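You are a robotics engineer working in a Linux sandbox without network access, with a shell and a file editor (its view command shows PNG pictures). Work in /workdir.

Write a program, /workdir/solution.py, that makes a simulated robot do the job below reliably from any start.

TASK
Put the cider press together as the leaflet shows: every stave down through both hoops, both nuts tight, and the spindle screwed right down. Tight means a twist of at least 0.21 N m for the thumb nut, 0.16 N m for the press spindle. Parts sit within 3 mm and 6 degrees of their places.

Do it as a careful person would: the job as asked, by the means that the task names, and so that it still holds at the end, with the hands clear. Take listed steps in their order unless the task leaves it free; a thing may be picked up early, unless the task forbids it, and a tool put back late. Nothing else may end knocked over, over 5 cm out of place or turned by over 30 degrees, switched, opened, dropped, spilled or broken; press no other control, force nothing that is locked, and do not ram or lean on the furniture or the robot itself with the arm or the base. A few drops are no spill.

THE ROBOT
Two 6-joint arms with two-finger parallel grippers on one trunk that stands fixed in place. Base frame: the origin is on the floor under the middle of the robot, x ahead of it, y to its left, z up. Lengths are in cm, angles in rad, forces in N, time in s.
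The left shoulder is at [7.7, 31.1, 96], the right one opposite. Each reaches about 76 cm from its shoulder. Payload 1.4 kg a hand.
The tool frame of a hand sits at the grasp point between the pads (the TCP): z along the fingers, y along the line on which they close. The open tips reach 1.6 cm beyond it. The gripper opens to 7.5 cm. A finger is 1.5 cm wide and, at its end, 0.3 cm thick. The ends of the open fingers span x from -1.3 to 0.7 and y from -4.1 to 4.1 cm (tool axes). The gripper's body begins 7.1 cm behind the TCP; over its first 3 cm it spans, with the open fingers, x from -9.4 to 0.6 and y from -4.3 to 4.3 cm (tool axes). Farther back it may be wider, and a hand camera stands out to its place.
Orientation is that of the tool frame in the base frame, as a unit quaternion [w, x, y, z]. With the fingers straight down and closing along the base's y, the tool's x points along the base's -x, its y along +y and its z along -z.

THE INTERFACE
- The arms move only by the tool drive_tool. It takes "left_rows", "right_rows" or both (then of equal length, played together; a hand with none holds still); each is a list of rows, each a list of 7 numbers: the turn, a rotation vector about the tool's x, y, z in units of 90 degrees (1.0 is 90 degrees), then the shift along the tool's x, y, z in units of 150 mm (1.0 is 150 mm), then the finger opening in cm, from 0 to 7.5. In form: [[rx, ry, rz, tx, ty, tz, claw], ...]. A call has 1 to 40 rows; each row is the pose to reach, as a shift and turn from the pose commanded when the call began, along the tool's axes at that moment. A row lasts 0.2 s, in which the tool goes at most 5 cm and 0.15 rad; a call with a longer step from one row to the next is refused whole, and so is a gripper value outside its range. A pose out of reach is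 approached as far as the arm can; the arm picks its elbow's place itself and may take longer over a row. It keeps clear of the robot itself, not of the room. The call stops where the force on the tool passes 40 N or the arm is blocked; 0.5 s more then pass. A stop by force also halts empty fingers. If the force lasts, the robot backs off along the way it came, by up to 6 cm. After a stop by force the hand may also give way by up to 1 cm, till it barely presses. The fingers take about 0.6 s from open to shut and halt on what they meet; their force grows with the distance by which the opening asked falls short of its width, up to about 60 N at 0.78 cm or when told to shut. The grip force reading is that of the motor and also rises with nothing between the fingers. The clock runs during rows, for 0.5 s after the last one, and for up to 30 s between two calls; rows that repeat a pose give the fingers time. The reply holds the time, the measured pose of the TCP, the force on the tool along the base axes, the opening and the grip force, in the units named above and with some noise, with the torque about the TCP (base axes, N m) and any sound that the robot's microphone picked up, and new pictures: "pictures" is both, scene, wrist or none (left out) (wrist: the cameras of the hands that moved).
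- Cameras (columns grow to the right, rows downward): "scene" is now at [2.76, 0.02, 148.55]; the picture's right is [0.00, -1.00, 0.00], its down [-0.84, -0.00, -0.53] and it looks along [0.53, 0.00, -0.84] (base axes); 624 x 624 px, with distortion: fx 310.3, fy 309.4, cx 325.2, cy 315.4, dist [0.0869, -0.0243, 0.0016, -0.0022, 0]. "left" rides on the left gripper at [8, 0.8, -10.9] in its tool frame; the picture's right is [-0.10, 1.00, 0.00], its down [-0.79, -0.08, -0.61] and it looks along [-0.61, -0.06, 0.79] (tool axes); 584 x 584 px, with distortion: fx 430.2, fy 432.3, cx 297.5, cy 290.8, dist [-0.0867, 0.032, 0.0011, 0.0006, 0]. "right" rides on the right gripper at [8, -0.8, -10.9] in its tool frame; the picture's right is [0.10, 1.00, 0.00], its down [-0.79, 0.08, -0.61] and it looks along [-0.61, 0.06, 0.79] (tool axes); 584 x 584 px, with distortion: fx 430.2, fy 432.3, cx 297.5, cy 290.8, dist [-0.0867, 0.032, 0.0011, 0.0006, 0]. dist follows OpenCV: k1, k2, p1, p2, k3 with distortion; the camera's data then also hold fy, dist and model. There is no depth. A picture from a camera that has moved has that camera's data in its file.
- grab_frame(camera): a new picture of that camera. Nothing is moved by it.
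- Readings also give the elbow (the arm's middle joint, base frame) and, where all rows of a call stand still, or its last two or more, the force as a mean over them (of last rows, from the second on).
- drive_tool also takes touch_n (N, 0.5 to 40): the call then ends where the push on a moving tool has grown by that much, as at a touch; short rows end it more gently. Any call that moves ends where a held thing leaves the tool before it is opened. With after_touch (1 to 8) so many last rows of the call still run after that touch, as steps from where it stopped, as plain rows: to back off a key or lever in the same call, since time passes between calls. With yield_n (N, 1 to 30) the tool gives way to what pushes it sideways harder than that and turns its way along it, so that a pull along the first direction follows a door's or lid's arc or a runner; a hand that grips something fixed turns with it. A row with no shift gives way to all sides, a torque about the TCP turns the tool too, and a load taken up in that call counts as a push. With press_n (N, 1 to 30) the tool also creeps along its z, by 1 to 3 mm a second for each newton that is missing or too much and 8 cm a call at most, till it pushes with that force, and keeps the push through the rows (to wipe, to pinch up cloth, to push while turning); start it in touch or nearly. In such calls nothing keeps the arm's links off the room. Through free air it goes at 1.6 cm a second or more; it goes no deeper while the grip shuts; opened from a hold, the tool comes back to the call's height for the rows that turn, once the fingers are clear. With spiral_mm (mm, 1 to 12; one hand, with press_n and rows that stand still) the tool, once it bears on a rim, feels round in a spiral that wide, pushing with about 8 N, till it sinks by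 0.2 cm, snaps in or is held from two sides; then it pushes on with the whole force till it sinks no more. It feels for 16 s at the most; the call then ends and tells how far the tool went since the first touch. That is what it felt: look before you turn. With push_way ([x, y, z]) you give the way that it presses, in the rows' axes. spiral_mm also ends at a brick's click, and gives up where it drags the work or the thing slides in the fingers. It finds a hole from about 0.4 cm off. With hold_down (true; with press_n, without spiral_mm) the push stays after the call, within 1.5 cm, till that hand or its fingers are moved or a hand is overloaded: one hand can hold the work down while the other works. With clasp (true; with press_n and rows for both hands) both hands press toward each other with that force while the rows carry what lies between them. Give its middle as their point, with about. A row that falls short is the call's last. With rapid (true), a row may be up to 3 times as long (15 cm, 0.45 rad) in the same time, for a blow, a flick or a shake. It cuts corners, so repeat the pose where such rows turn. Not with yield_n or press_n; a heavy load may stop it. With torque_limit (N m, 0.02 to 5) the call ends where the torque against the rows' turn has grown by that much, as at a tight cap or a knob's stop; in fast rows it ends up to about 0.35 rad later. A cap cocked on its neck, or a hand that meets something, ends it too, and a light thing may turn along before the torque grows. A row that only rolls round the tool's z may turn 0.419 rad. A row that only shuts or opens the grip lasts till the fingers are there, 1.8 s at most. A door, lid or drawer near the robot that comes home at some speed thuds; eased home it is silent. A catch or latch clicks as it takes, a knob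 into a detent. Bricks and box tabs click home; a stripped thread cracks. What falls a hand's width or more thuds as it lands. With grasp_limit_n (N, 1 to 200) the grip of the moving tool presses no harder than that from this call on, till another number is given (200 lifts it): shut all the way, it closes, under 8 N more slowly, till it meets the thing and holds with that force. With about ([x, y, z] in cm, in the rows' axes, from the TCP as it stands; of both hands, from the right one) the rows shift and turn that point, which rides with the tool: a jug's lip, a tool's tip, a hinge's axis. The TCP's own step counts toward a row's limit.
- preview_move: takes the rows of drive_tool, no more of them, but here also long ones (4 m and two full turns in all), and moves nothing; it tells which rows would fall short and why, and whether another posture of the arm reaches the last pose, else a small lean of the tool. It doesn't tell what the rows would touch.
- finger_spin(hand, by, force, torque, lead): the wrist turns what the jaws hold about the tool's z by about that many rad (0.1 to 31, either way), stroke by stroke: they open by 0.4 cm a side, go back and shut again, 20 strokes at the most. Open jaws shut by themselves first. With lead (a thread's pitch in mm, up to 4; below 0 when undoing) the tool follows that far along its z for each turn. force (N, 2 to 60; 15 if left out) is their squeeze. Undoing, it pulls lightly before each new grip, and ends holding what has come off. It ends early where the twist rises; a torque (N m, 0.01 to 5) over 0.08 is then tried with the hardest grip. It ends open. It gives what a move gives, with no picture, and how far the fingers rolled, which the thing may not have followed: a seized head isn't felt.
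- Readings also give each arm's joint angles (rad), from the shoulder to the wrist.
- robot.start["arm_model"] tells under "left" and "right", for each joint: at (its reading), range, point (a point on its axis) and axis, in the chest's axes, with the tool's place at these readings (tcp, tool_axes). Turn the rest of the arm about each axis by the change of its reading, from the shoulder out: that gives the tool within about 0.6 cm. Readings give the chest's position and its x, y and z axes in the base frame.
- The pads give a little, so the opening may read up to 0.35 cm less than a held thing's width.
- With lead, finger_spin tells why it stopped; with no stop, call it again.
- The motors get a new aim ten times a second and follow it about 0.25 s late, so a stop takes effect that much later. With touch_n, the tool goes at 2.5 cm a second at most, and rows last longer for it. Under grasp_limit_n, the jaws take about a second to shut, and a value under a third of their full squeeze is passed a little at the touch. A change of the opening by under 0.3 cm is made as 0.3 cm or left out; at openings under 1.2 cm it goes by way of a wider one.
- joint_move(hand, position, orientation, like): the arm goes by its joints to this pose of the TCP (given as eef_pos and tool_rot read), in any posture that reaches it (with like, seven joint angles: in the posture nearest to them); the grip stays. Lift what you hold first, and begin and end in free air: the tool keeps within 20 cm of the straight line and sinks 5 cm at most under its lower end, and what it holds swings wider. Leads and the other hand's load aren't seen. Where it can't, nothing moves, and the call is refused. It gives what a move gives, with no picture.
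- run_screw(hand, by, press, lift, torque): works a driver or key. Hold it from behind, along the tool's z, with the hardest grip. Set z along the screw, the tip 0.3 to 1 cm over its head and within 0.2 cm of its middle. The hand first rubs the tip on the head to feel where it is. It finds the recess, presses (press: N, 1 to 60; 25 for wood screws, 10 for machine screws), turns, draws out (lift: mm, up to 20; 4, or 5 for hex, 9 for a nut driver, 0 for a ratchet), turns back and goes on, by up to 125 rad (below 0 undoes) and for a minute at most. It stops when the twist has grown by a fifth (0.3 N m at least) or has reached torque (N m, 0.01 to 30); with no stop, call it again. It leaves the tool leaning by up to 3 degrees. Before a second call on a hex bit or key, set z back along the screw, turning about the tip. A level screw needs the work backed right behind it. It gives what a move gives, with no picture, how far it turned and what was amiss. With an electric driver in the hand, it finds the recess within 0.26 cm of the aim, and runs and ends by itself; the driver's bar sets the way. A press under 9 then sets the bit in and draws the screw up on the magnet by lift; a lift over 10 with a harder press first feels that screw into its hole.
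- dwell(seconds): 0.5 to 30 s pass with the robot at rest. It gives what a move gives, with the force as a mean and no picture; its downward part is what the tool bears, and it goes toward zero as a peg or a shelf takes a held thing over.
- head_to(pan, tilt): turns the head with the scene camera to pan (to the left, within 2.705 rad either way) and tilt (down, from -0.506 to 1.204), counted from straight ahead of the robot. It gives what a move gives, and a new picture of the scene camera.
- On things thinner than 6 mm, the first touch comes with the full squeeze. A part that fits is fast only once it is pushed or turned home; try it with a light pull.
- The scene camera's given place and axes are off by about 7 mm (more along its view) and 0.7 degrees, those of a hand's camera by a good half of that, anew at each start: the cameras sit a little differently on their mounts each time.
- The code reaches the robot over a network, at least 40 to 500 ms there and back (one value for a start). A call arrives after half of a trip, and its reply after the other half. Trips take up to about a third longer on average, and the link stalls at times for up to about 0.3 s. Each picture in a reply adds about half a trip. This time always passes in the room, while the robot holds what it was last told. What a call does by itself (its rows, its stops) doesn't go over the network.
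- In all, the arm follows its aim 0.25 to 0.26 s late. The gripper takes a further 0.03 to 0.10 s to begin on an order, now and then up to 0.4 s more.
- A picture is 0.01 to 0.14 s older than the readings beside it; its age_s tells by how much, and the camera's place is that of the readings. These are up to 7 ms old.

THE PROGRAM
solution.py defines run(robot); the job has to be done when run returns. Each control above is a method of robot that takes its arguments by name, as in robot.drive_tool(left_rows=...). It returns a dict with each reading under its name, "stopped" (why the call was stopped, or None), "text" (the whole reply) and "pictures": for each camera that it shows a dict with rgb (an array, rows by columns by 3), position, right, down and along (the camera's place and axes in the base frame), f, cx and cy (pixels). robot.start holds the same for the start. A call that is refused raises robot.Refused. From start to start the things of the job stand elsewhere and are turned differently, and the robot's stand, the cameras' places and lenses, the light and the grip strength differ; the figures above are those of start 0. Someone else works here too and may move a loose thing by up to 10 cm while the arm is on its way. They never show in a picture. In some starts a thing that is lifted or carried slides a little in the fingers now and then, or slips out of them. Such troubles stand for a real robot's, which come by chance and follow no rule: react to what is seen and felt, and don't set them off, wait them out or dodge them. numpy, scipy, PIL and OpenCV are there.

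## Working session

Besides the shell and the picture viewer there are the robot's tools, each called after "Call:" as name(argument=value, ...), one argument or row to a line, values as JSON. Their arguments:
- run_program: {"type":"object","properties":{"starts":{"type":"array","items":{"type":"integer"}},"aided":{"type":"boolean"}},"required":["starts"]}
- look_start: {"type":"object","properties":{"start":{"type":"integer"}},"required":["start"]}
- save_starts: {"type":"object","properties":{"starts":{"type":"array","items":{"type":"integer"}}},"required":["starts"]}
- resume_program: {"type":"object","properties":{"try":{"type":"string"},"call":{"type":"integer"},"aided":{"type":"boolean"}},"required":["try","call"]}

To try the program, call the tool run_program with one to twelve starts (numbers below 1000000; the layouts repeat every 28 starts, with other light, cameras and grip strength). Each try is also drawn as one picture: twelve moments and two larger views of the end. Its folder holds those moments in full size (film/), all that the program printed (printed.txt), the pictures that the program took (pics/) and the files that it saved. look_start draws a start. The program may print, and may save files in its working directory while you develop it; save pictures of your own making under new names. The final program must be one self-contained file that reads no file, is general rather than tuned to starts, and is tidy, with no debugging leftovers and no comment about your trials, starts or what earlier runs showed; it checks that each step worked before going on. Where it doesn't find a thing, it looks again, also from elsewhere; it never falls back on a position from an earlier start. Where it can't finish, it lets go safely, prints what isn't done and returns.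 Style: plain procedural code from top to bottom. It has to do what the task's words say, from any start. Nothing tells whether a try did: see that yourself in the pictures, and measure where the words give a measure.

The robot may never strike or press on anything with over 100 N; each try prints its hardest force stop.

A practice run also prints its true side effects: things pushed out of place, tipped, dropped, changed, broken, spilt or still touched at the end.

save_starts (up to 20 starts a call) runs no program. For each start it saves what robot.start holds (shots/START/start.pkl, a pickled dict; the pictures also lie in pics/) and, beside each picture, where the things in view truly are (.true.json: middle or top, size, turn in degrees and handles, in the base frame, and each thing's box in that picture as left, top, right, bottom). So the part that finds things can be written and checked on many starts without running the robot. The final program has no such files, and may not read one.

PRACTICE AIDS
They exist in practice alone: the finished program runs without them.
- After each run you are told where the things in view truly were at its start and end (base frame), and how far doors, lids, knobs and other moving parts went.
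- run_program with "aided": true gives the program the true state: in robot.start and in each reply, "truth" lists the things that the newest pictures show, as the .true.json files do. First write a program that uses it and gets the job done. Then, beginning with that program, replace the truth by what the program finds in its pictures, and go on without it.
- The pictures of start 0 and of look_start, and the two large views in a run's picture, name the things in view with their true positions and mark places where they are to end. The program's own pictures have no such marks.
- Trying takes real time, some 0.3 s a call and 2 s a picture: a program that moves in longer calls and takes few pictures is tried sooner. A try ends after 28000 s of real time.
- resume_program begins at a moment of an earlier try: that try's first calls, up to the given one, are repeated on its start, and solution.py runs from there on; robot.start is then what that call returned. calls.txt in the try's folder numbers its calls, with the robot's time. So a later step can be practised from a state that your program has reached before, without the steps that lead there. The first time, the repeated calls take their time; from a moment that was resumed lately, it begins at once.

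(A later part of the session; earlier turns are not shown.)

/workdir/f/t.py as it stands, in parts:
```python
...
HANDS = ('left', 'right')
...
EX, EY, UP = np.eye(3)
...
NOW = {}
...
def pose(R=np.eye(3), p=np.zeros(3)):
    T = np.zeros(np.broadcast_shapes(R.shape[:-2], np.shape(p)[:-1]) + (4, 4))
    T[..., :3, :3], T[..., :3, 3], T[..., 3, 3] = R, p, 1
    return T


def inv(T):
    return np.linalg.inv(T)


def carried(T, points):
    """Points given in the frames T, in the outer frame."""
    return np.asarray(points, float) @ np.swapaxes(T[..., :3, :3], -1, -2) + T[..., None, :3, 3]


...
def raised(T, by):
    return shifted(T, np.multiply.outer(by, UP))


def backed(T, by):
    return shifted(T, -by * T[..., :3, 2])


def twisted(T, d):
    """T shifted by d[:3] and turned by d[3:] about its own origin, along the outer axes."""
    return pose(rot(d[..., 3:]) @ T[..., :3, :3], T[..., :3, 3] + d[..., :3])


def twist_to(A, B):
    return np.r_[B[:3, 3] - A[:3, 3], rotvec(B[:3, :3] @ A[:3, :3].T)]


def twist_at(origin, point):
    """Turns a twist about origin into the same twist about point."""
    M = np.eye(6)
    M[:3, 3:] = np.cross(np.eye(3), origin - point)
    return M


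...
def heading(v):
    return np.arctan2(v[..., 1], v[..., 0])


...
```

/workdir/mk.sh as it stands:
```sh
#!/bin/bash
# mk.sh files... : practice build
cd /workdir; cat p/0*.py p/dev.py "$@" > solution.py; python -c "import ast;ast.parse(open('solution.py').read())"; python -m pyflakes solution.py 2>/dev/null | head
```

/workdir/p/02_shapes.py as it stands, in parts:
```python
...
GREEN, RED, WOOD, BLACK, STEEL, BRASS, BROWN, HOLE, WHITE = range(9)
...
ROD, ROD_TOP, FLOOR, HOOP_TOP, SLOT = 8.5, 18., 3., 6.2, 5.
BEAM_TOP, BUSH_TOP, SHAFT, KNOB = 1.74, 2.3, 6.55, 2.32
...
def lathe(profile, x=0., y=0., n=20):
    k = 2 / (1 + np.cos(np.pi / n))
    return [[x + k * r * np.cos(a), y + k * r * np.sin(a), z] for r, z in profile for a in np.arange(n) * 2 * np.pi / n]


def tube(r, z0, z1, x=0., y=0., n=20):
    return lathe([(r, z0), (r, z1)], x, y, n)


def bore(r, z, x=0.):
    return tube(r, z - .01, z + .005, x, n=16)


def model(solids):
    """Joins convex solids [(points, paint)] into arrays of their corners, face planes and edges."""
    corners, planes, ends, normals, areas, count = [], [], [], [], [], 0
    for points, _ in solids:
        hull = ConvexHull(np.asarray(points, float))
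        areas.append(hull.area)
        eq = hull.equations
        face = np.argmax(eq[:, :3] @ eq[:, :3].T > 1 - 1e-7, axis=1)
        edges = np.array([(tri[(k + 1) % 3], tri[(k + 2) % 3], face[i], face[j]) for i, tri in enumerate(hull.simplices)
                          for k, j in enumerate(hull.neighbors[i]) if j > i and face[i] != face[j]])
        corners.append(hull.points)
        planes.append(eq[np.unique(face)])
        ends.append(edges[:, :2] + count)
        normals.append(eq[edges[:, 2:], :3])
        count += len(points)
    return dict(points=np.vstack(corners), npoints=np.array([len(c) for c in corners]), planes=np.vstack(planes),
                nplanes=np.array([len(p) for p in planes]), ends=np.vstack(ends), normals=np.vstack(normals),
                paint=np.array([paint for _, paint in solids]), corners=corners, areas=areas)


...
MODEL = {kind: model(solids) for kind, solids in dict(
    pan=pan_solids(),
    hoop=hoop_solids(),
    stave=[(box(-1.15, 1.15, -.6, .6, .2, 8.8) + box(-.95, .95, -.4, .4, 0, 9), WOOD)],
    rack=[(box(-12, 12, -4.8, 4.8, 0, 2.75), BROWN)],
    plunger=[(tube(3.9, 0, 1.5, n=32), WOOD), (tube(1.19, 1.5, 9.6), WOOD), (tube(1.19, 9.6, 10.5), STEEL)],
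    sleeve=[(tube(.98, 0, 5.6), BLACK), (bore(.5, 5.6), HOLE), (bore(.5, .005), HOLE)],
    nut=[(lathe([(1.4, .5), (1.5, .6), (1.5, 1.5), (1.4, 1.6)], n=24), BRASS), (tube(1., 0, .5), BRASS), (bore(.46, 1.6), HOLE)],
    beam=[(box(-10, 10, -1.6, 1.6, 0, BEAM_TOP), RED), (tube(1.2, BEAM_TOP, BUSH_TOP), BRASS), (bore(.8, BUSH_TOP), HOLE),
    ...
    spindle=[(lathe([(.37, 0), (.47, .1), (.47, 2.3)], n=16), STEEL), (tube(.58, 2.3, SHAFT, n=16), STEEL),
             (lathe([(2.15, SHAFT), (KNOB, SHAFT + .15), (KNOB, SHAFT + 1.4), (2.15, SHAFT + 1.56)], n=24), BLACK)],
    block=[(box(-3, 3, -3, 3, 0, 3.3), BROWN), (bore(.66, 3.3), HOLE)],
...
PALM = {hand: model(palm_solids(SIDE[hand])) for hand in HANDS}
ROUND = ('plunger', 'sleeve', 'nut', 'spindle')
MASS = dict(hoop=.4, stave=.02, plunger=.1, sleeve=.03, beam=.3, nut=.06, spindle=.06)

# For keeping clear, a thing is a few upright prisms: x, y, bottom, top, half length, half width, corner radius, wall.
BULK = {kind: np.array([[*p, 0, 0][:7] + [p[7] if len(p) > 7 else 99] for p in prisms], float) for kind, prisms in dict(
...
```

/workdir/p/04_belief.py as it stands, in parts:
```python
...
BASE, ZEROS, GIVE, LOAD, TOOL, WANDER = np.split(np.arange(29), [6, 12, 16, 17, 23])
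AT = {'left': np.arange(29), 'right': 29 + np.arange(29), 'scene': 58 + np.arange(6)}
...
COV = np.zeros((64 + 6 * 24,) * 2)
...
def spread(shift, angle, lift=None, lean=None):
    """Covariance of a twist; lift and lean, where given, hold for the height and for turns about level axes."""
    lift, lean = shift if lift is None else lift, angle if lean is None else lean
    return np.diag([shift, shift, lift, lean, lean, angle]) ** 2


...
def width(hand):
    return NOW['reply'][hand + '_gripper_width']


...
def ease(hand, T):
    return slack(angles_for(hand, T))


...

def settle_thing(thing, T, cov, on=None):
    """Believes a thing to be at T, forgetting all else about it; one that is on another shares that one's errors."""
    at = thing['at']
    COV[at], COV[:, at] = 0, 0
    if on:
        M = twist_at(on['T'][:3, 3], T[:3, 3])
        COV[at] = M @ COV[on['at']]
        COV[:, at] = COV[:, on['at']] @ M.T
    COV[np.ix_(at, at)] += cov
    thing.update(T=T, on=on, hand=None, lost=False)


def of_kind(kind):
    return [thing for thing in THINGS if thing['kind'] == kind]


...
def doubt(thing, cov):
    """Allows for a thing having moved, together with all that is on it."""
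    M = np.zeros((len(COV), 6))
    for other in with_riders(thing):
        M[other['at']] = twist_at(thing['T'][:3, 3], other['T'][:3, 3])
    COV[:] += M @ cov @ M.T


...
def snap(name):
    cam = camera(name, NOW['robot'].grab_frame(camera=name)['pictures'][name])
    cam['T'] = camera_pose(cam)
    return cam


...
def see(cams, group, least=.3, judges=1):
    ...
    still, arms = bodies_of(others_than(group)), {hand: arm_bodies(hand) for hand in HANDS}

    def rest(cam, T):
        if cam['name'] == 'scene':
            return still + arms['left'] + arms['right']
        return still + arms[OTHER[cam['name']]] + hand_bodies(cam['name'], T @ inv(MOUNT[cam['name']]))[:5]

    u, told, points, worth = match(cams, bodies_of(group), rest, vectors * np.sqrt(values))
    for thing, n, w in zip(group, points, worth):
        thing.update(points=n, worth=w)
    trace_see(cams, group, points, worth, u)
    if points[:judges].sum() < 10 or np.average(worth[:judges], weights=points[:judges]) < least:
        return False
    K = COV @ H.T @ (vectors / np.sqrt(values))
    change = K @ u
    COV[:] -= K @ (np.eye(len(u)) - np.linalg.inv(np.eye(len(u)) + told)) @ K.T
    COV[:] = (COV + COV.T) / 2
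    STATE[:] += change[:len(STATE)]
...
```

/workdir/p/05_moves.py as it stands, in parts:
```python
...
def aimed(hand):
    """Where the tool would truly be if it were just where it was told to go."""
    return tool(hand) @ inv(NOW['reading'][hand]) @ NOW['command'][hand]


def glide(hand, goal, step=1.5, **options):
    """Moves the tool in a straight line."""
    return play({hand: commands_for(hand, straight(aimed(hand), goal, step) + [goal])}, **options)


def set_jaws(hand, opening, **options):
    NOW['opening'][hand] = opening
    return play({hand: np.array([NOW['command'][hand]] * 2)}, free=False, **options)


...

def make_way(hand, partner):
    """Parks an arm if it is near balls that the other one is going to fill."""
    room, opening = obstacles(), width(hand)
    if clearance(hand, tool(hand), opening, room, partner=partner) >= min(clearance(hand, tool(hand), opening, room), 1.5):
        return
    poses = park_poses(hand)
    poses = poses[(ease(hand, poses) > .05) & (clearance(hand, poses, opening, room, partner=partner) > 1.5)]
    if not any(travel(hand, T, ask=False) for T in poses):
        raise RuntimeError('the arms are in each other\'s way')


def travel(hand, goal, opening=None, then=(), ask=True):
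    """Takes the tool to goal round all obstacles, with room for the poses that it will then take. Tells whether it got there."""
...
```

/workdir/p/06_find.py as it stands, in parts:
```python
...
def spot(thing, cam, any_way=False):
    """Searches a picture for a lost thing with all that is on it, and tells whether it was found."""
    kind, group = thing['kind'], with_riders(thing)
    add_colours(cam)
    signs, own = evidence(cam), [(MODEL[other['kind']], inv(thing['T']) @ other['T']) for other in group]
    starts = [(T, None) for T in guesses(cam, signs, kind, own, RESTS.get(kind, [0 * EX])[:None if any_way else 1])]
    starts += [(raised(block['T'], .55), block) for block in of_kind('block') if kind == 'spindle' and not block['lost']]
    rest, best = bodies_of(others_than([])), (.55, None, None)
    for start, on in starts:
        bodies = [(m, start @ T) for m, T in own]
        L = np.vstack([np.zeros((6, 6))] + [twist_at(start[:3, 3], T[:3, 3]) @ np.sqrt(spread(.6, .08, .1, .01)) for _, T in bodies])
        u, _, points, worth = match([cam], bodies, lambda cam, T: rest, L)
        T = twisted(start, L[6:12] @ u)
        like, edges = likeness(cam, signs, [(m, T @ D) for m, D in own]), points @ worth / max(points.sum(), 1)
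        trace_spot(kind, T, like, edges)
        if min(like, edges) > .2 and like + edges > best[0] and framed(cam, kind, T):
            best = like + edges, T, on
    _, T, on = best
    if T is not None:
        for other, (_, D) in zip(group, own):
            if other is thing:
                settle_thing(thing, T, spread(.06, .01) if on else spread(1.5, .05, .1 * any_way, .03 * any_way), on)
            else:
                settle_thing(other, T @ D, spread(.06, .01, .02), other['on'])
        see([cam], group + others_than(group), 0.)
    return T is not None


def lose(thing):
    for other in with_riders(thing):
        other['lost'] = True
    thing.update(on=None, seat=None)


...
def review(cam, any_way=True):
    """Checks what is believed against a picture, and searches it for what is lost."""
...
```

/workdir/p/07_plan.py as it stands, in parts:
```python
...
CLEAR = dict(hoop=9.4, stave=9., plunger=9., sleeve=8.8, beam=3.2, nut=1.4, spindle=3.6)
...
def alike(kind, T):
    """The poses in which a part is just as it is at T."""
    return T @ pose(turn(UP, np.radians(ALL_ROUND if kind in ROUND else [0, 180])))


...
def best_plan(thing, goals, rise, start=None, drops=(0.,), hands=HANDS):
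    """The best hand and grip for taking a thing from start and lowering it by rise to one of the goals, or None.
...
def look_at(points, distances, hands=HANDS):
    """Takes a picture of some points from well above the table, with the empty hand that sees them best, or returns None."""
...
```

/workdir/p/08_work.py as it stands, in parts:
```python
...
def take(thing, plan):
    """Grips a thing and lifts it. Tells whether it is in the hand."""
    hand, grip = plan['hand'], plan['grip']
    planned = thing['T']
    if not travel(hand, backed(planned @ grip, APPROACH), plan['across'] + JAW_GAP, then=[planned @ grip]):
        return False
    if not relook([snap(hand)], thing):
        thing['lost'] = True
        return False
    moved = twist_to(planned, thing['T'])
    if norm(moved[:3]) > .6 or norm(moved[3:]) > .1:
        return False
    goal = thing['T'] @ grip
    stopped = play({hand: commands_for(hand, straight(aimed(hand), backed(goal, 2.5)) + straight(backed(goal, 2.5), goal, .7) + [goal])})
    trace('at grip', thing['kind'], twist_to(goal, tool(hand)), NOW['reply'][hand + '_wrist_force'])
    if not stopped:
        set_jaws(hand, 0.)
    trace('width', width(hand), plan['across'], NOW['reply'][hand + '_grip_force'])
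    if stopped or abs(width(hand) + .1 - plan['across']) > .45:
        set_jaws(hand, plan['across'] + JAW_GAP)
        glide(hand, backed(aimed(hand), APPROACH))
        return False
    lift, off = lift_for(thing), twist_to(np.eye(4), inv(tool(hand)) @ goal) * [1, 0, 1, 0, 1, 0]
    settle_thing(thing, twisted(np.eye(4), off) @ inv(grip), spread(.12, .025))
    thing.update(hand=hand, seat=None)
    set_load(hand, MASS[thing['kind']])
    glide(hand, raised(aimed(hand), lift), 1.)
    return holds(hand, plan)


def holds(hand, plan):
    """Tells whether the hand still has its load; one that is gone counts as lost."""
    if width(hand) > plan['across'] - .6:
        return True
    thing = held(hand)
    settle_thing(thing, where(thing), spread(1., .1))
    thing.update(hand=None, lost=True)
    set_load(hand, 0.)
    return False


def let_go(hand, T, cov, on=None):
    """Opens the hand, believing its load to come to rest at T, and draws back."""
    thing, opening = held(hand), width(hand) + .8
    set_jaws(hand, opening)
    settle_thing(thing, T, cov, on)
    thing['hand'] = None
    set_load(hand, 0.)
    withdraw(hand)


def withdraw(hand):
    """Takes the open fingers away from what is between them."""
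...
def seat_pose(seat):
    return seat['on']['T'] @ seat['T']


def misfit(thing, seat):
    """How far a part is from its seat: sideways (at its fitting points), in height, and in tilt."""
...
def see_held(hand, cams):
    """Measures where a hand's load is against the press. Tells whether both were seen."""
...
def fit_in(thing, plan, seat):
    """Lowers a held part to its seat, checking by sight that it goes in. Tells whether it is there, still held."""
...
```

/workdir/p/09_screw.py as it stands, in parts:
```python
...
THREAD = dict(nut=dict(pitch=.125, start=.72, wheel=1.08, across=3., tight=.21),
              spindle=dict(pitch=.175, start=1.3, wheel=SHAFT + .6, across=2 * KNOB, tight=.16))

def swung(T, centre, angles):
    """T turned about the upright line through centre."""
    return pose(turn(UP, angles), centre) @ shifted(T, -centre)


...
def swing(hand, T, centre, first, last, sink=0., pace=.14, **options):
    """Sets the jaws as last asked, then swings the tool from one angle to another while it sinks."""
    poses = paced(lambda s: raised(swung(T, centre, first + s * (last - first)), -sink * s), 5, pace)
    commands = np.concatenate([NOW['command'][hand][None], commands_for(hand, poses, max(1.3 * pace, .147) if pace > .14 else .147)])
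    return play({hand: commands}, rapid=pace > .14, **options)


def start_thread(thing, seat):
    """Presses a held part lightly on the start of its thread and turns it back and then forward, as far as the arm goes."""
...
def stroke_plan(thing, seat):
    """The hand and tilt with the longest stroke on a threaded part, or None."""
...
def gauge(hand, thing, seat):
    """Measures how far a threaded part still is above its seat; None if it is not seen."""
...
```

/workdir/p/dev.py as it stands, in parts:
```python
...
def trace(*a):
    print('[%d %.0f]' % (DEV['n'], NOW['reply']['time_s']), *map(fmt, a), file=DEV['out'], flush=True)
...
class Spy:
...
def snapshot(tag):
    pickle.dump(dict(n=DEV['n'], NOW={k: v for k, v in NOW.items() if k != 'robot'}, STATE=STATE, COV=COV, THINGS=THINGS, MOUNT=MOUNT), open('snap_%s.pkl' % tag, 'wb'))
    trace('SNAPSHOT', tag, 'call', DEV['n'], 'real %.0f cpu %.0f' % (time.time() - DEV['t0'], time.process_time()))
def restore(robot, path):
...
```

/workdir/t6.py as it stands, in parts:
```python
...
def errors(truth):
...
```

View /workdir/v/a.png

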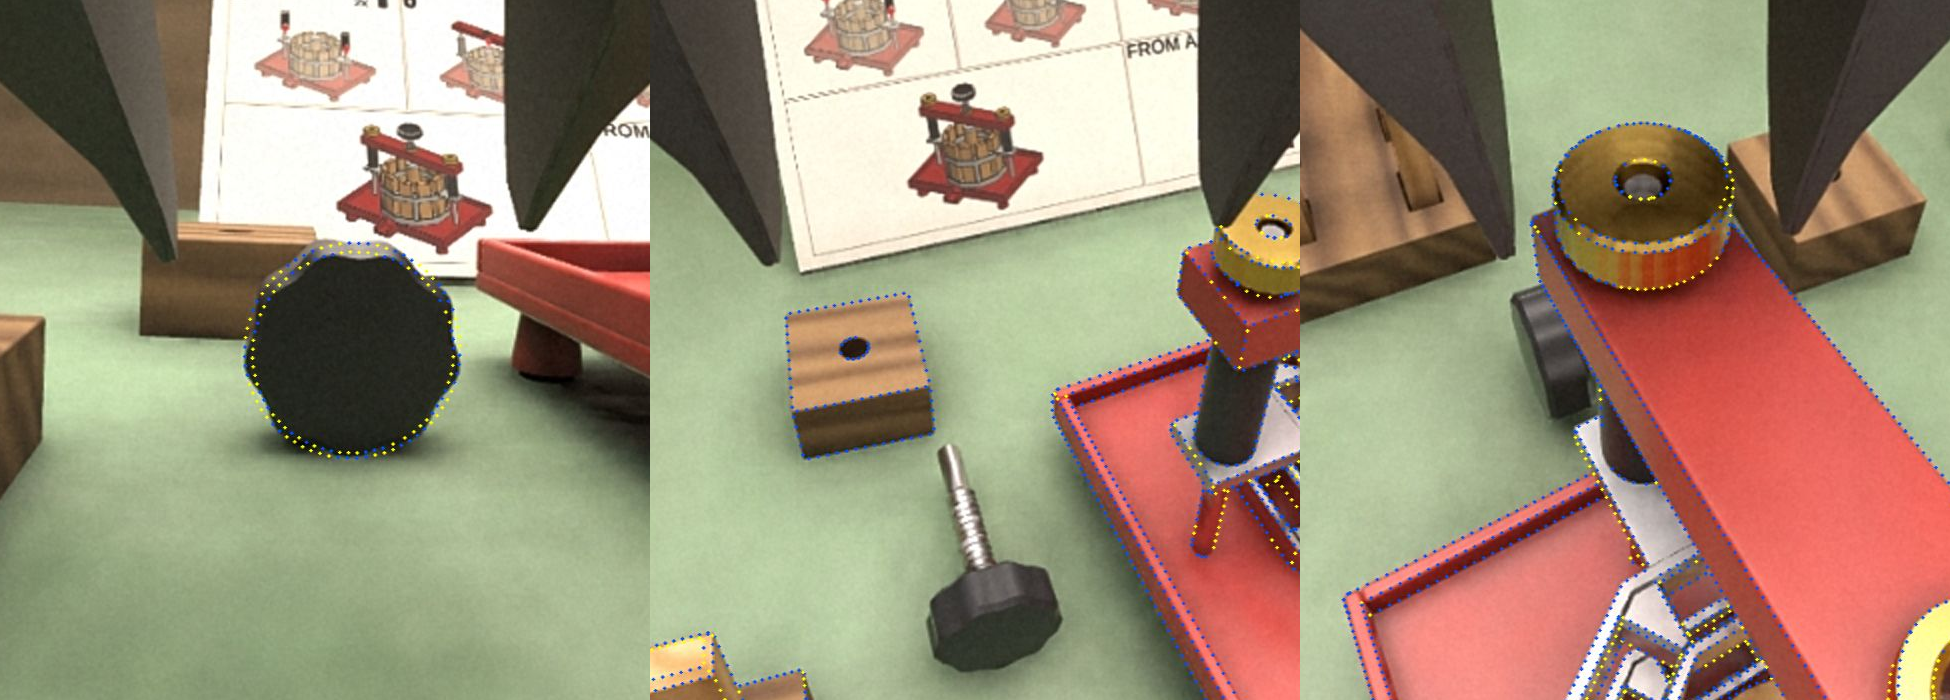

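```bash
cd /workdir
python - <<'E'
s = open('p/02_shapes.py').read()
s = s.replace("(lathe([(2.15, SHAFT), (KNOB, SHAFT + .15), (KNOB, SHAFT + 1.4), (2.15, SHAFT + 1.56)], n=24), BLACK)]", "(tube(KNOB - .03, SHAFT + .03, SHAFT + 1.53, n=24), BLACK)]")
s = s.replace("""    nut=[(lathe([(1.4, .5), (1.5, .6), (1.5, 1.5), (1.4, 1.6)], n=24), BRASS), (tube(1., 0, .5), BRASS), (bore(.46, 1.6), HOLE)],""",
"""    nut=[(lathe([(1.49, .6), (1.49, 1.52), (1.42, 1.6)], n=24), BRASS), (tube(1., 0, .6), BRASS), (bore(.46, 1.6), HOLE)],""")
s = s.replace("paint=np.array([paint for _, paint in solids]), corners=corners, areas=areas)", """paint=np.array([paint for _, paint in solids]), corners=corners, areas=areas,
                middle=np.average([c.mean(0) for c in corners], 0, areas))""")
open('p/02_shapes.py', 'w').write(s)
s = open('p/04_belief.py').read()
s = s.replace('''def settle_thing(thing, T, cov, on=None):
    """Believes a thing to be at T, forgetting all else about it; one that is on another shares that one's errors."""''', '''def settle_thing(thing, T, cov, on=None, hand=None):
    """Believes a thing to be at T, forgetting all else about it. One that is on another shares that one's errors;
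    for one in a hand, T is in the tool's frame."""''')
s = s.replace('''    COV[np.ix_(at, at)] += cov
    thing.update(T=T, on=on, hand=None, lost=False)
''', '''    thing.update(T=T, on=on, hand=hand, lost=False)
    M = twist_at(pivot(thing), T[:3, 3])
    COV[np.ix_(at, at)] += M @ cov @ M.T


def pivot(thing):
    """The point about which a thing is likely to turn: the grip if it is held, else its middle."""
    return UP if thing['hand'] else carried(thing['T'], [MODEL[thing['kind']]['middle']])[0]
''')
s = s.replace("M[other['at']] = twist_at(thing['T'][:3, 3], other['T'][:3, 3])", "M[other['at']] = twist_at(pivot(thing), other['T'][:3, 3])")
open('p/04_belief.py', 'w').write(s)
s = open('p/06_find.py').read()
s = s.replace('''        L = np.vstack([np.zeros((6, 6))] + [twist_at(start[:3, 3], T[:3, 3]) @ np.sqrt(spread(.6, .08, .1, .01)) for _, T in bodies])
''', '''        middle = carried(start, [MODEL[kind]['middle']])[0]
        L = np.vstack([np.zeros((6, 6))] + [twist_at(middle, T[:3, 3]) @ np.sqrt(spread(.6, .12, .1, .01)) for _, T in bodies])
''')
open('p/06_find.py', 'w').write(s)
s = open('p/08_work.py').read()
s = s.replace('''    settle_thing(thing, twisted(np.eye(4), off) @ inv(grip), spread(.12, .025))
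    thing.update(hand=hand, seat=None)
''', '''    settle_thing(thing, twisted(np.eye(4), off) @ inv(grip), spread(.12, .025), hand=hand)
    thing['seat'] = None
''')
s = s.replace("        set_jaws(hand, 0.)\n", "        set_jaws(hand, 0., grasp_limit_n=200)\n")
s = s.replace("    thing.update(hand=None, lost=True)\n", "    lose(thing)\n").replace("    thing['hand'] = None\n", "")
open('p/08_work.py', 'w').write(s)
E
cat > p/x5.py <<'E'
def state(hand, t, seat, tag):
    r = NOW['reply']; trace(tag, misfit(t, seat), 'F', r[hand + '_wrist_force'], 'M', r[hand + '_ft_torque'], 'w', width(hand), r['stopped'])
def run(robot):
    robot = Spy(robot); restore(robot, '/workdir/runs/018_start22/snap_tight.pkl')
    pan = of_kind('pan')[0]
    t, seat = of_kind('spindle')[0], dict(on=pan, T=pose(p=[0, 0, 13.5])); kind = 'spindle'; th = THREAD[kind]
    for _ in range(3):
        if t['lost']:
            review(look_at(pivot(t) + np.r_[np.eye(3), -np.eye(3)] * [8, 8, 0], [30, 38]), False); trace('found', t['lost'], t['T'][:3, 3])
        plan = best_plan(t, alike(kind, seat_pose(seat)), CLEAR[kind], drops=(th['start'],))
        trace('PLAN', plan and (plan['hand'], plan['worth'], plan['across'], np.degrees(np.arccos(-plan['grip'][2, 2]))))
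        if not t['lost'] and take(t, plan): break
    hand = t['hand']; snapshot('taken')
    ok = fit_in(t, plan, seat); trace('FIT', ok); snapshot('fit')
    if not ok: return
    for k in range(8):
        glide(hand, raised(aimed(hand), -.25), .15, free=False); state(hand, t, seat, 'lower')
        if NOW['reply'][hand + '_wrist_force'][2] > 7: break
    COV[AT[hand][WANDER], AT[hand][WANDER]] += np.repeat([.1, .004], 3) ** 2
    see_held(hand, [snap(h) for h in HANDS]); state(hand, t, seat, 'contact'); snapshot('contact')
    h = misfit(t, seat)[1]
    glide(hand, raised(aimed(hand), .25 + .1), .15, free=False)
    start_thread(t, seat)
    let_go(hand, raised(seat_pose(seat), h), spread(.03, .005, .15), pan); snapshot('started')
    plan = stroke_plan(t, seat); hand, half = plan['hand'], plan['half']; trace('STROKE', hand, np.degrees(2 * half), np.degrees(plan['tilt']))
    def centre(h): return seat_pose(seat)[:3, 3] + (th['wheel'] + h) * UP
    def grip(h): return backed(pose(plan['R'], centre(h)), 1.)
    trace('travel', travel(hand, backed(grip(h), 4), th['across'] + 1.6, then=swung(grip(h), centre(h), np.linspace(-half, half, 6))))
    h = gauge(hand, t, seat); state(hand, t, seat, 'gauge')
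    glide(hand, grip(h + .2), 1.); at = 0
    for k in range(20):
        NOW['opening'][hand] = th['across'] + 1.6
        swing(hand, grip(h + .2), centre(h), at, half, .2, pace=.3); at = -half
        if k % 2 == 0: h = gauge(hand, t, seat); state(hand, t, seat, 'gauge')
        if h < .1: break
        NOW['opening'][hand] = 0.; sink = th['pitch'] * half / np.pi
        stopped = swing(hand, grip(h), centre(h), half, -half, sink, pace=.22, free=False, grasp_limit_n=15); state(hand, t, seat, 'turn')
        h -= sink
        if NOW['reply'][hand + '_ft_torque'][2] > .2: break
    snapshot('down')
E
./mk.sh p/x5.py
```

```text
(no output)
```

Call:
resume_program(
  try="018_start22",
  call=493,
  aided=true,
)

```text
start 22: the program ran to its end; ended at 1190 s after 13 calls; force stops 0; side effects: none; picture: runs/019_start22/film.png
truly, at the start (base frame, cm): press pan middle [45.1, 7.0, 83.0], turned -83.0 degrees; hoop frame middle [55.4, -29.9, 77.1], turned -100.0 degrees; stave middle [36.3, 51.1, 79.1], turned -88.0 degrees; stave middle [36.5, 46.5, 79.1], turned -88.0 degrees; stave middle [36.7, 41.9, 79.1], turned -88.0 degrees; stave middle [36.9, 37.3, 79.1], turned -88.0 degrees; stave middle [37.1, 32.7, 79.1], turned -88.0 degrees; stave middle [41.5, 51.3, 79.1], turned -88.0 degrees; stave middle [41.7, 46.7, 79.1], turned -88.0 degrees; stave middle [41.9, 42.1, 79.1], turned -88.0 degrees; stave middle [42.1, 37.5, 79.1], turned -88.0 degrees; stave middle [42.3, 33.0, 79.1], turned -88.0 degrees; wooden plunger middle [34.1, -13.1, 79.2], turned -85.0 degrees; crossbeam middle [26.5, 8.4, 75.1], turned 90.0 degrees; spacer sleeve middle [32.6, -31.6, 76.8], turned -50.0 degrees; spacer sleeve middle [26.5, -12.8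, 76.8], turned 81.0 degrees
truly, at the end (base frame, cm): press pan middle [45.1, 7.0, 83.0], turned -83.0 degrees; hoop frame middle [46.5, 7.1, 80.1], turned -83.0 degrees; stave middle [47.1, 2.1, 81.5], turned -173.0 degrees; stave middle [49.9, 3.5, 81.5], turned -137.0 degrees; stave middle [51.4, 6.2, 81.5], turned -100.0 degrees; stave middle [36.9, 37.3, 79.1], turned -88.0 degrees; stave middle [37.1, 32.7, 79.1], turned -88.0 degrees; stave middle [41.5, 51.3, 79.1], turned -88.0 degrees; stave middle [41.7, 46.7, 79.1], turned -88.0 degrees; stave middle [41.9, 42.1, 79.1], turned -88.0 degrees; stave middle [42.1, 37.5, 79.1], turned -88.0 degrees; stave middle [42.3, 33.0, 79.1], turned -88.0 degrees; wooden plunger middle [46.5, 7.1, 82.2], turned -109.0 degrees; crossbeam middle [46.5, 7.2, 90.0], turned 97.0 degrees; spacer sleeve middle [45.4, 15.6, 86.0], turned -43.0 degrees; spacer sleeve middle [47.6, -1.2, 86.0], turned 42.0 degrees
```

```bash
cd /workdir; cut -c1-200 runs/019_start22/out.txt | grep -v "truth\| spot "
```

```text
[495 1163] newkey taken 
[495 1163]   see1 l pan:433/0.62 hoo:764/0.50 plu:38/0.70 bea:37/0.50 sle:9/0.82 sle:14/0.86 rac:45/0.69 sta:38/0.40 sta:52/0.55 sta:103/0.52 nut:35/0.42 blo:86/0.69 |u|=3.0
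[495 1163]   see2 l spi:89/0.42 pan:433/0.62 hoo:764/0.50 plu:38/0.71 bea:37/0.51 sle:9/0.83 sle:14/0.86 rac:45/0.69 sta:38/0.40 sta:52/0.56 sta:103/0.52 nut:34/0.43 blo:86/0.71 |u|=1.8
[495 1163] found False [52.42 23.91 76.31]
[495 1163] PLAN (left 0.51 4.64 37.50)
[497 1168]   see3 l spi:71/0.28 |u|=0.6
[497 1168]   see4 l spi:71/0.28 |u|=0.3
[499 1170]   see5 l pan:407/0.60 hoo:724/0.47 plu:52/0.74 bea:35/0.47 sle:25/0.74 sle:15/0.85 rac:46/0.72 sta:27/0.53 sta:1/0.01 sta:86/0.58 sta:63/0.51 sta:83/0.58 nut:40/0.43 blo:89/0.65 |u|=2.2
[499 1170]   see6 l spi:83/0.38 pan:407/0.60 hoo:726/0.47 plu:52/0.74 bea:35/0.48 sle:25/0.74 sle:15/0.85 rac:46/0.72 sta:27/0.53 sta:1/0.01 sta:86/0.58 sta:63/0.51 sta:83/0.58 nut:41/0.43 blo:89/0.65
[499 1170] found False [52.47 23.84 76.28]
[499 1170] PLAN (left 0.51 4.64 37.50)
[501 1174]   see7 l spi:77/0.28 |u|=0.3
[501 1174]   see8 l spi:77/0.29 |u|=0.3
[503 1178]   see9 l pan:354/0.58 hoo:480/0.47 plu:61/0.58 bea:72/0.55 sle:36/0.61 sle:12/0.73 rac:19/0.70 sta:23/0.46 sta:17/0.34 sta:95/0.57 sta:41/0.48 sta:117/0.54 nut:38/0.41 nut:19/0.42 blo:131/0
[503 1178]   see10 l spi:89/0.41 pan:354/0.58 hoo:480/0.47 plu:61/0.57 bea:72/0.54 sle:36/0.62 sle:12/0.73 rac:19/0.70 sta:23/0.46 sta:17/0.35 sta:95/0.57 sta:41/0.48 sta:117/0.54 nut:38/0.42 nut:21/0
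[503 1178] found False [52.41 23.90 76.29]
[503 1178] PLAN (left 0.51 4.64 37.50)
[505 1184]   see11 l spi:71/0.27 |u|=0.8
[505 1184]   see12 l spi:71/0.27 |u|=0.3
[505 1184] SNAPSHOT taken call 505 real 384 cpu 5
[506 1184] newkey left hand out of reach, approached as far as the arm can row 26 (row 26: joint 4 at its end (1 is at the shoulder); short by 1.1 cm and 0
[506 1190] STOP (left) left hand out of reach, approached as far as the arm can ((-3.00 -0.60 -1.20))
[506 1190] FIT False
[506 1190] SNAPSHOT fit call 506 real 388 cpu 6
```

```bash
cd /workdir && python - <<'E'
s = open('p/02_shapes.py').read()
s = s.replace("ROUND = ('plunger', 'sleeve', 'nut', 'spindle')\n", "ROUND = ('plunger', 'sleeve', 'nut', 'spindle')\n# The lobed knob and the shiny hoops fit their outlines less well than the other things.\nFAINT = dict(spindle=.6, hoop=.8, nut=.85)\n")
open('p/02_shapes.py', 'w').write(s)
s = open('p/04_belief.py').read()
s = s.replace("    for thing, n, w in zip(group, points, worth):\n", "    worth /= [FAINT.get(thing['kind'], 1) for thing in group]\n    for thing, n, w in zip(group, points, worth):\n")
open('p/04_belief.py', 'w').write(s)
s = open('p/05_moves.py').read()
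s = s.replace("    if ask:\n        make_way", "    if ease(hand, goal) < 0:\n        return False\n    if ask:\n        make_way")
open('p/05_moves.py', 'w').write(s)
E
grep -n "FAINT" p/*.py; ./mk.sh p/x5.py
```

```text
p/02_shapes.py:119:FAINT = dict(spindle=.6, hoop=.8, nut=.85)
p/04_belief.py:211:    worth /= [FAINT.get(thing['kind'], 1) for thing in group]
```

Call:
resume_program(
  try="018_start22",
  call=493,
  aided=true,
)

```text
start 22: the program ran to its end; ended at 1296 s after 56 calls; force stops 0; side effects: cp spindle is still touched; picture: runs/020_start22/film.png
truly, at the start (base frame, cm): press pan middle [45.1, 7.0, 83.0], turned -83.0 degrees; hoop frame middle [55.4, -29.9, 77.1], turned -100.0 degrees; stave middle [36.3, 51.1, 79.1], turned -88.0 degrees; stave middle [36.5, 46.5, 79.1], turned -88.0 degrees; stave middle [36.7, 41.9, 79.1], turned -88.0 degrees; stave middle [36.9, 37.3, 79.1], turned -88.0 degrees; stave middle [37.1, 32.7, 79.1], turned -88.0 degrees; stave middle [41.5, 51.3, 79.1], turned -88.0 degrees; stave middle [41.7, 46.7, 79.1], turned -88.0 degrees; stave middle [41.9, 42.1, 79.1], turned -88.0 degrees; stave middle [42.1, 37.5, 79.1], turned -88.0 degrees; stave middle [42.3, 33.0, 79.1], turned -88.0 degrees; wooden plunger middle [34.1, -13.1, 79.2], turned -85.0 degrees; crossbeam middle [26.5, 8.4, 75.1], turned 90.0 degrees; spacer sleeve middle [32.6, -31.6, 76.8], turned -50.0 degrees; spacer sleeve middle [26.5, -12.8, 76.8], turned 81.0 degrees
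truly, at the end (base frame, cm): press pan middle [45.1, 7.0, 83.0], turned -83.0 degrees; hoop frame middle [46.5, 7.1, 80.1], turned -83.0 degrees; stave middle [47.1, 2.2, 81.5], turned -173.0 degrees; stave middle [49.9, 3.5, 81.5], turned -137.0 degrees; stave middle [51.4, 6.2, 81.5], turned -100.0 degrees; stave middle [37.1, 32.7, 79.1], turned -88.0 degrees; stave middle [41.9, 42.1, 79.1], turned -88.0 degrees; stave middle [42.1, 37.5, 79.1], turned -88.0 degrees; stave middle [42.3, 33.0, 79.1], turned -88.0 degrees; wooden plunger middle [46.4, 7.1, 82.2], turned -109.0 degrees; crossbeam middle [46.5, 7.2, 90.0], turned 97.0 degrees; spacer sleeve middle [45.4, 15.6, 86.0], turned -43.0 degrees; spacer sleeve middle [47.6, -1.2, 86.0], turned 42.0 degrees; thumb nut middle [47.6, -1.3, 91.4], turned 96.0 degrees; thumb nut middle [45.4, 15.6, 91.4], turned -82.0 degrees; press spindle middle [46.5, 7.2, 91.6], turned 128.0 degrees
```

```bash
cd /workdir; cut -c1-170 runs/020_start22/out.txt | grep -v "truth\| spot "
```

```text
[495 1163] newkey taken 
[495 1163]   see1 l pan:434/0.61 hoo:757/0.63 plu:38/0.70 bea:39/0.52 sle:9/0.81 sle:14/0.86 rac:44/0.69 sta:38/0.40 sta:51/0.52 sta:103/0.48 nut:34/0.47 blo:86/0.70 |u|=
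[495 1163]   see2 l spi:90/0.73 pan:434/0.61 hoo:757/0.63 plu:38/0.71 bea:39/0.52 sle:9/0.82 sle:14/0.86 rac:44/0.70 sta:38/0.39 sta:51/0.52 sta:103/0.48 nut:34/0.48 blo:
[495 1163] found False [52.41 23.90 76.32]
[495 1163] PLAN (left 0.51 4.64 37.50)
[497 1168]   see3 l spi:77/0.46 |u|=0.5
[498 1171] at grip spindle [-0.10 0.12 0.03 0.00 0.00 0.00] (-0.70 -1.10 0.60)
[499 1171] newkey left_mean force [-1.11, -0.13, 1.65]
[499 1171] newkey right_mean force [0.29, -0.01, 0.07]
[499 1172] width 4.61 4.64 55.40
[500 1174] SNAPSHOT taken call 500 real 13 cpu 2
[502 1182]   see4 l spi:94/0.44 pan:390/0.69 hoo:249/0.75 sta:26/0.31 sta:37/0.43 bea:60/0.55 nut:109/0.33 nut:38/0.34 |u|=1.8
[504 1184]   see5 l spi:95/0.47 pan:396/0.71 hoo:277/0.75 plu:1/0.60 sta:36/0.43 sta:47/0.43 bea:64/0.57 nut:116/0.36 nut:52/0.31 |u|=1.5
[504 1184] over spindle (0.15 4.21 0.01)
[505 1186] near spindle (0.04 3.98 0.01)
[506 1189] felt spindle (0.04 2.64 0.00) (0.20 0.40 -0.90)
[507 1189]   see6 l spi:94/0.43 pan:408/0.72 hoo:340/0.74 plu:3/0.35 sta:37/0.43 sta:48/0.44 bea:75/0.57 nut:123/0.35 nut:61/0.31 |u|=1.2
[507 1189] in spindle (0.07 2.65 0.01) True
[508 1191] down spindle (0.03 1.45 0.01) (0.10 0.70 -1.10)
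[508 1191] FIT True
[508 1191] SNAPSHOT fit call 508 real 32 cpu 4
[509 1192] lower (0.09 1.41 0.01) F (0.90 -1.80 2.00) M (-0.06 0.21 -0.05) w 4.57 None
[510 1193] lower (0.29 1.39 0.02) F (0.40 -1.20 4.00) M (-0.07 0.21 -0.07) w 4.57 None
[511 1195] lower (0.39 1.37 0.02) F (0.20 -1.70 4.80) M (0.07 0.23 -0.03) w 4.57 None
[512 1196] lower (0.54 1.31 0.04) F (-1.20 -4.00 6.90) M (-0.02 0.18 -0.02) w 4.57 None
[513 1197] lower (0.60 1.27 0.04) F (-1.90 -4.80 7.50) M (0.06 0.24 0.01) w 4.57 None
[515 1197]   see7 l+r spi:93/0.40 pan:380/0.72 hoo:400/0.77 plu:12/0.39 sta:39/0.43 sta:50/0.40 bea:76/0.57 nut:129/0.36 nut:74/0.32 |u|=3.0
[515 1197] contact (0.45 1.43 0.05) F (-1.90 -4.80 7.50) M (0.06 0.24 0.01) w 4.57 None
[515 1197] SNAPSHOT contact call 515 real 49 cpu 4
[518 1203] started 15.00 -15.00 (-3.90 -6.10 7.60) (0.18 0.31 0.05)
[520 1206] SNAPSHOT started call 520 real 67 cpu 4
[520 1206] STROKE left 150.00 30.00
[521 1212] travel True
[522 1212]   see8 l spi:107/0.52 pan:64/0.74 hoo:230/0.58 plu:43/0.49 sta:56/0.47 sta:9/0.17 bea:267/0.71 sle:16/0.84 nut:72/0.72 nut:81/0.51 |u|=2.3
[522 1212] gauge (0.02 1.36 0.00) F (0.90 -0.60 0.30) M (0.02 0.00 -0.02) w 6.26 None
[525 1216]   see9 l spi:150/0.61 pan:60/0.66 hoo:374/0.70 plu:68/0.44 sta:7/0.45 bea:348/0.69 sle:13/0.76 nut:92/0.58 nut:121/0.41 |u|=3.5
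[525 1216] gauge (0.03 1.39 0.00) F (-3.00 2.30 -1.90) M (-0.03 0.02 -0.04) w 6.26 None
[526 1221] turn (0.03 1.39 0.00) F (-7.40 0.30 -0.50) M (0.00 -0.14 0.03) w 4.64 None
[528 1230] turn (0.03 1.39 0.00) F (-4.20 0.40 1.00) M (0.12 0.18 0.07) w 4.61 None
[530 1233]   see10 l spi:136/0.35 pan:61/0.65 hoo:398/0.68 plu:73/0.45 sta:7/0.57 bea:347/0.67 sle:13/0.75 nut:92/0.56 nut:125/0.47 |u|=3.2
[530 1233] gauge (0.04 1.25 0.00) F (-3.60 4.20 -2.00) M (-0.04 0.00 -0.01) w 6.19 None
[531 1238] turn (0.04 1.25 0.00) F (-0.30 0.10 0.40) M (0.01 0.07 0.08) w 4.64 None
[533 1246] turn (0.04 1.25 0.00) F (-7.10 1.80 -0.20) M (-0.11 -0.26 0.06) w 4.61 None
[535 1249]   see11 l spi:133/0.41 pan:68/0.63 hoo:420/0.70 plu:77/0.45 sta:3/0.16 sta:9/0.58 bea:351/0.66 sle:13/0.77 nut:91/0.55 nut:131/0.48 |u|=3.2
[535 1249] gauge (0.04 1.05 0.01) F (-4.00 3.90 -2.20) M (-0.03 -0.03 -0.02) w 6.19 None
[536 1254] turn (0.04 1.05 0.01) F (-3.00 1.70 -0.20) M (0.01 0.15 0.03) w 4.64 None
[538 1262] turn (0.04 1.05 0.01) F (-5.40 1.90 0.20) M (-0.01 -0.18 0.08) w 4.61 None
[540 1266]   see12 l spi:134/0.24 pan:72/0.64 hoo:447/0.68 plu:83/0.42 sta:5/0.29 sta:11/0.58 bea:357/0.67 sle:13/0.76 nut:90/0.56 nut:136/0.43 |u|=2.7
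[541 1266]   see13 l spi:131/0.48 pan:72/0.63 hoo:447/0.68 plu:83/0.42 sta:5/0.33 sta:11/0.57 bea:357/0.66 sle:13/0.76 nut:90/0.56 nut:137/0.44 |u|=2.8
[541 1266] gauge (0.09 0.66 0.02) F (-3.10 4.50 -2.00) M (-0.05 0.00 -0.03) w 6.19 None
[542 1271] turn (0.09 0.66 0.02) F (-1.10 0.80 1.10) M (0.01 0.13 0.06) w 4.64 None
[544 1279] turn (0.09 0.66 0.02) F (-1.00 0.10 0.30) M (-0.05 -0.11 0.08) w 4.61 None
[546 1282]   see14 l spi:127/0.58 pan:77/0.70 hoo:483/0.70 plu:89/0.47 sta:12/0.26 sta:2/0.65 sta:13/0.62 bea:363/0.67 sle:13/0.77 nut:91/0.58 nut:141/0.43 |u|=3.4
[546 1282] gauge (0.12 0.43 0.02) F (-3.30 3.20 -1.00) M (-0.01 -0.03 -0.05) w 6.23 None
[547 1288] turn (0.12 0.43 0.02) F (3.20 -0.80 2.00) M (0.05 0.18 0.05) w 4.64 None
[549 1296] turn (0.12 0.43 0.02) F (-3.70 2.00 -0.10) M (0.09 0.04 0.23) w 4.64 None
[549 1296] SNAPSHOT down call 549 real 192 cpu 6
```

```bash
cd /workdir
sed -i 's/spindle=dict(pitch=.175, start=1.3/spindle=dict(pitch=.3, start=1.4/' p/09_screw.py
cat > p/x6.py <<'E'
def run(robot):
    robot = Spy(robot); restore(robot, '/workdir/runs/020_start22/snap_down.pkl')
    pan = of_kind('pan')[0]; hand = 'left'
    set_jaws(hand, 6.2); withdraw(hand)
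    n1 = max(of_kind('nut'), key=lambda t: t['T'][1, 3])
    for t, seat, forces in ((of_kind('spindle')[0], dict(on=pan, T=pose(p=[0, 0, 13.55])), (15, 25, 40, 200)), (n1, dict(on=pan, T=pose(p=[-ROD, 0, 16.68])), (200, 200, 200))):
        th = THREAD[t['kind']]; settle_thing(t, seat_pose(seat), spread(.03, .005, .1), pan)
        def state(tag):
            r = NOW['reply']; trace(tag, 'F', r[hand + '_wrist_force'], 'Mz', r[hand + '_ft_torque'][2], 'w', width(hand), r['stopped'], r['text'].split('time_s')[0].strip()[:100])
        plan = stroke_plan(t, seat); hand, half = plan['hand'], plan['half']; trace('STROKE', hand, np.degrees(2 * half), np.degrees(plan['tilt']))
        def centre(h): return seat_pose(seat)[:3, 3] + (th['wheel'] + h) * UP
        def grip(h): return backed(pose(plan['R'], centre(h)), 1.)
        travel(hand, backed(grip(0), 4), th['across'] + 1.6, then=swung(grip(0), centre(0), np.linspace(-half, half, 6)))
        h = gauge(hand, t, seat); glide(hand, grip(h + .2), 1.); at = 0
        for force in forces:
            NOW['opening'][hand] = th['across'] + 1.6
            swing(hand, grip(h + .2), centre(h), at, .6, .2, pace=.3); h = gauge(hand, t, seat); trace('h', h, 'pan', pan['T'][:3, 3], np.degrees(heading(pan['T'][:3, 0])))
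            set_jaws(hand, 0., grasp_limit_n=force); aa = .6 - np.arange(7) * .17; state('shut')
            for p, q in zip(aa, aa[1:]):
                swing(hand, grip(h), centre(h), p, q, pace=.08, free=False); state('force %d lag %.1f' % (force, np.degrees(twist_to(NOW['command'][hand], NOW['reading'][hand])[5])))
            at = aa[-1]
        set_jaws(hand, th['across'] + 1.6); trace('h', gauge(hand, t, seat)); withdraw(hand)
E
./mk.sh p/x6.py
```

```text
(no output)
```

Call:
resume_program(
  try="020_start22",
  call=549,
  aided=true,
)

```text
start 22: the program ran to its end; ended at 1418 s after 77 calls; force stops 0; side effects: none; picture: runs/021_start22/film.png
truly, at the start (base frame, cm): press pan middle [45.1, 7.0, 83.0], turned -83.0 degrees; hoop frame middle [55.4, -29.9, 77.1], turned -100.0 degrees; stave middle [36.3, 51.1, 79.1], turned -88.0 degrees; stave middle [36.5, 46.5, 79.1], turned -88.0 degrees; stave middle [36.7, 41.9, 79.1], turned -88.0 degrees; stave middle [36.9, 37.3, 79.1], turned -88.0 degrees; stave middle [37.1, 32.7, 79.1], turned -88.0 degrees; stave middle [41.5, 51.3, 79.1], turned -88.0 degrees; stave middle [41.7, 46.7, 79.1], turned -88.0 degrees; stave middle [41.9, 42.1, 79.1], turned -88.0 degrees; stave middle [42.1, 37.5, 79.1], turned -88.0 degrees; stave middle [42.3, 33.0, 79.1], turned -88.0 degrees; wooden plunger middle [34.1, -13.1, 79.2], turned -85.0 degrees; crossbeam middle [26.5, 8.4, 75.1], turned 90.0 degrees; spacer sleeve middle [32.6, -31.6, 76.8], turned -50.0 degrees; spacer sleeve middle [26.5, -12.8, 76.8], turned 81.0 degrees
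truly, at the end (base frame, cm): press pan middle [45.1, 7.0, 83.0], turned -83.0 degrees; hoop frame middle [46.5, 7.1, 80.1], turned -83.0 degrees; stave middle [47.1, 2.2, 81.5], turned -173.0 degrees; stave middle [49.9, 3.5, 81.5], turned -137.0 degrees; stave middle [51.4, 6.2, 81.5], turned -100.0 degrees; stave middle [36.9, 37.3, 79.1], turned -88.0 degrees; stave middle [37.1, 32.7, 79.1], turned -88.0 degrees; stave middle [42.1, 37.5, 79.1], turned -88.0 degrees; stave middle [42.3, 33.0, 79.1], turned -88.0 degrees; wooden plunger middle [46.4, 7.1, 82.2], turned -109.0 degrees; crossbeam middle [46.5, 7.2, 89.9], turned 97.0 degrees; spacer sleeve middle [45.4, 15.6, 86.0], turned -43.0 degrees; spacer sleeve middle [47.6, -1.2, 86.0], turned 42.0 degrees; thumb nut middle [47.5, -1.3, 91.4], turned 96.0 degrees; thumb nut middle [45.4, 15.6, 91.4], turned 171.0 degrees; press spindle middle [46.5, 7.2, 91.6], turned 127.0 degrees
```

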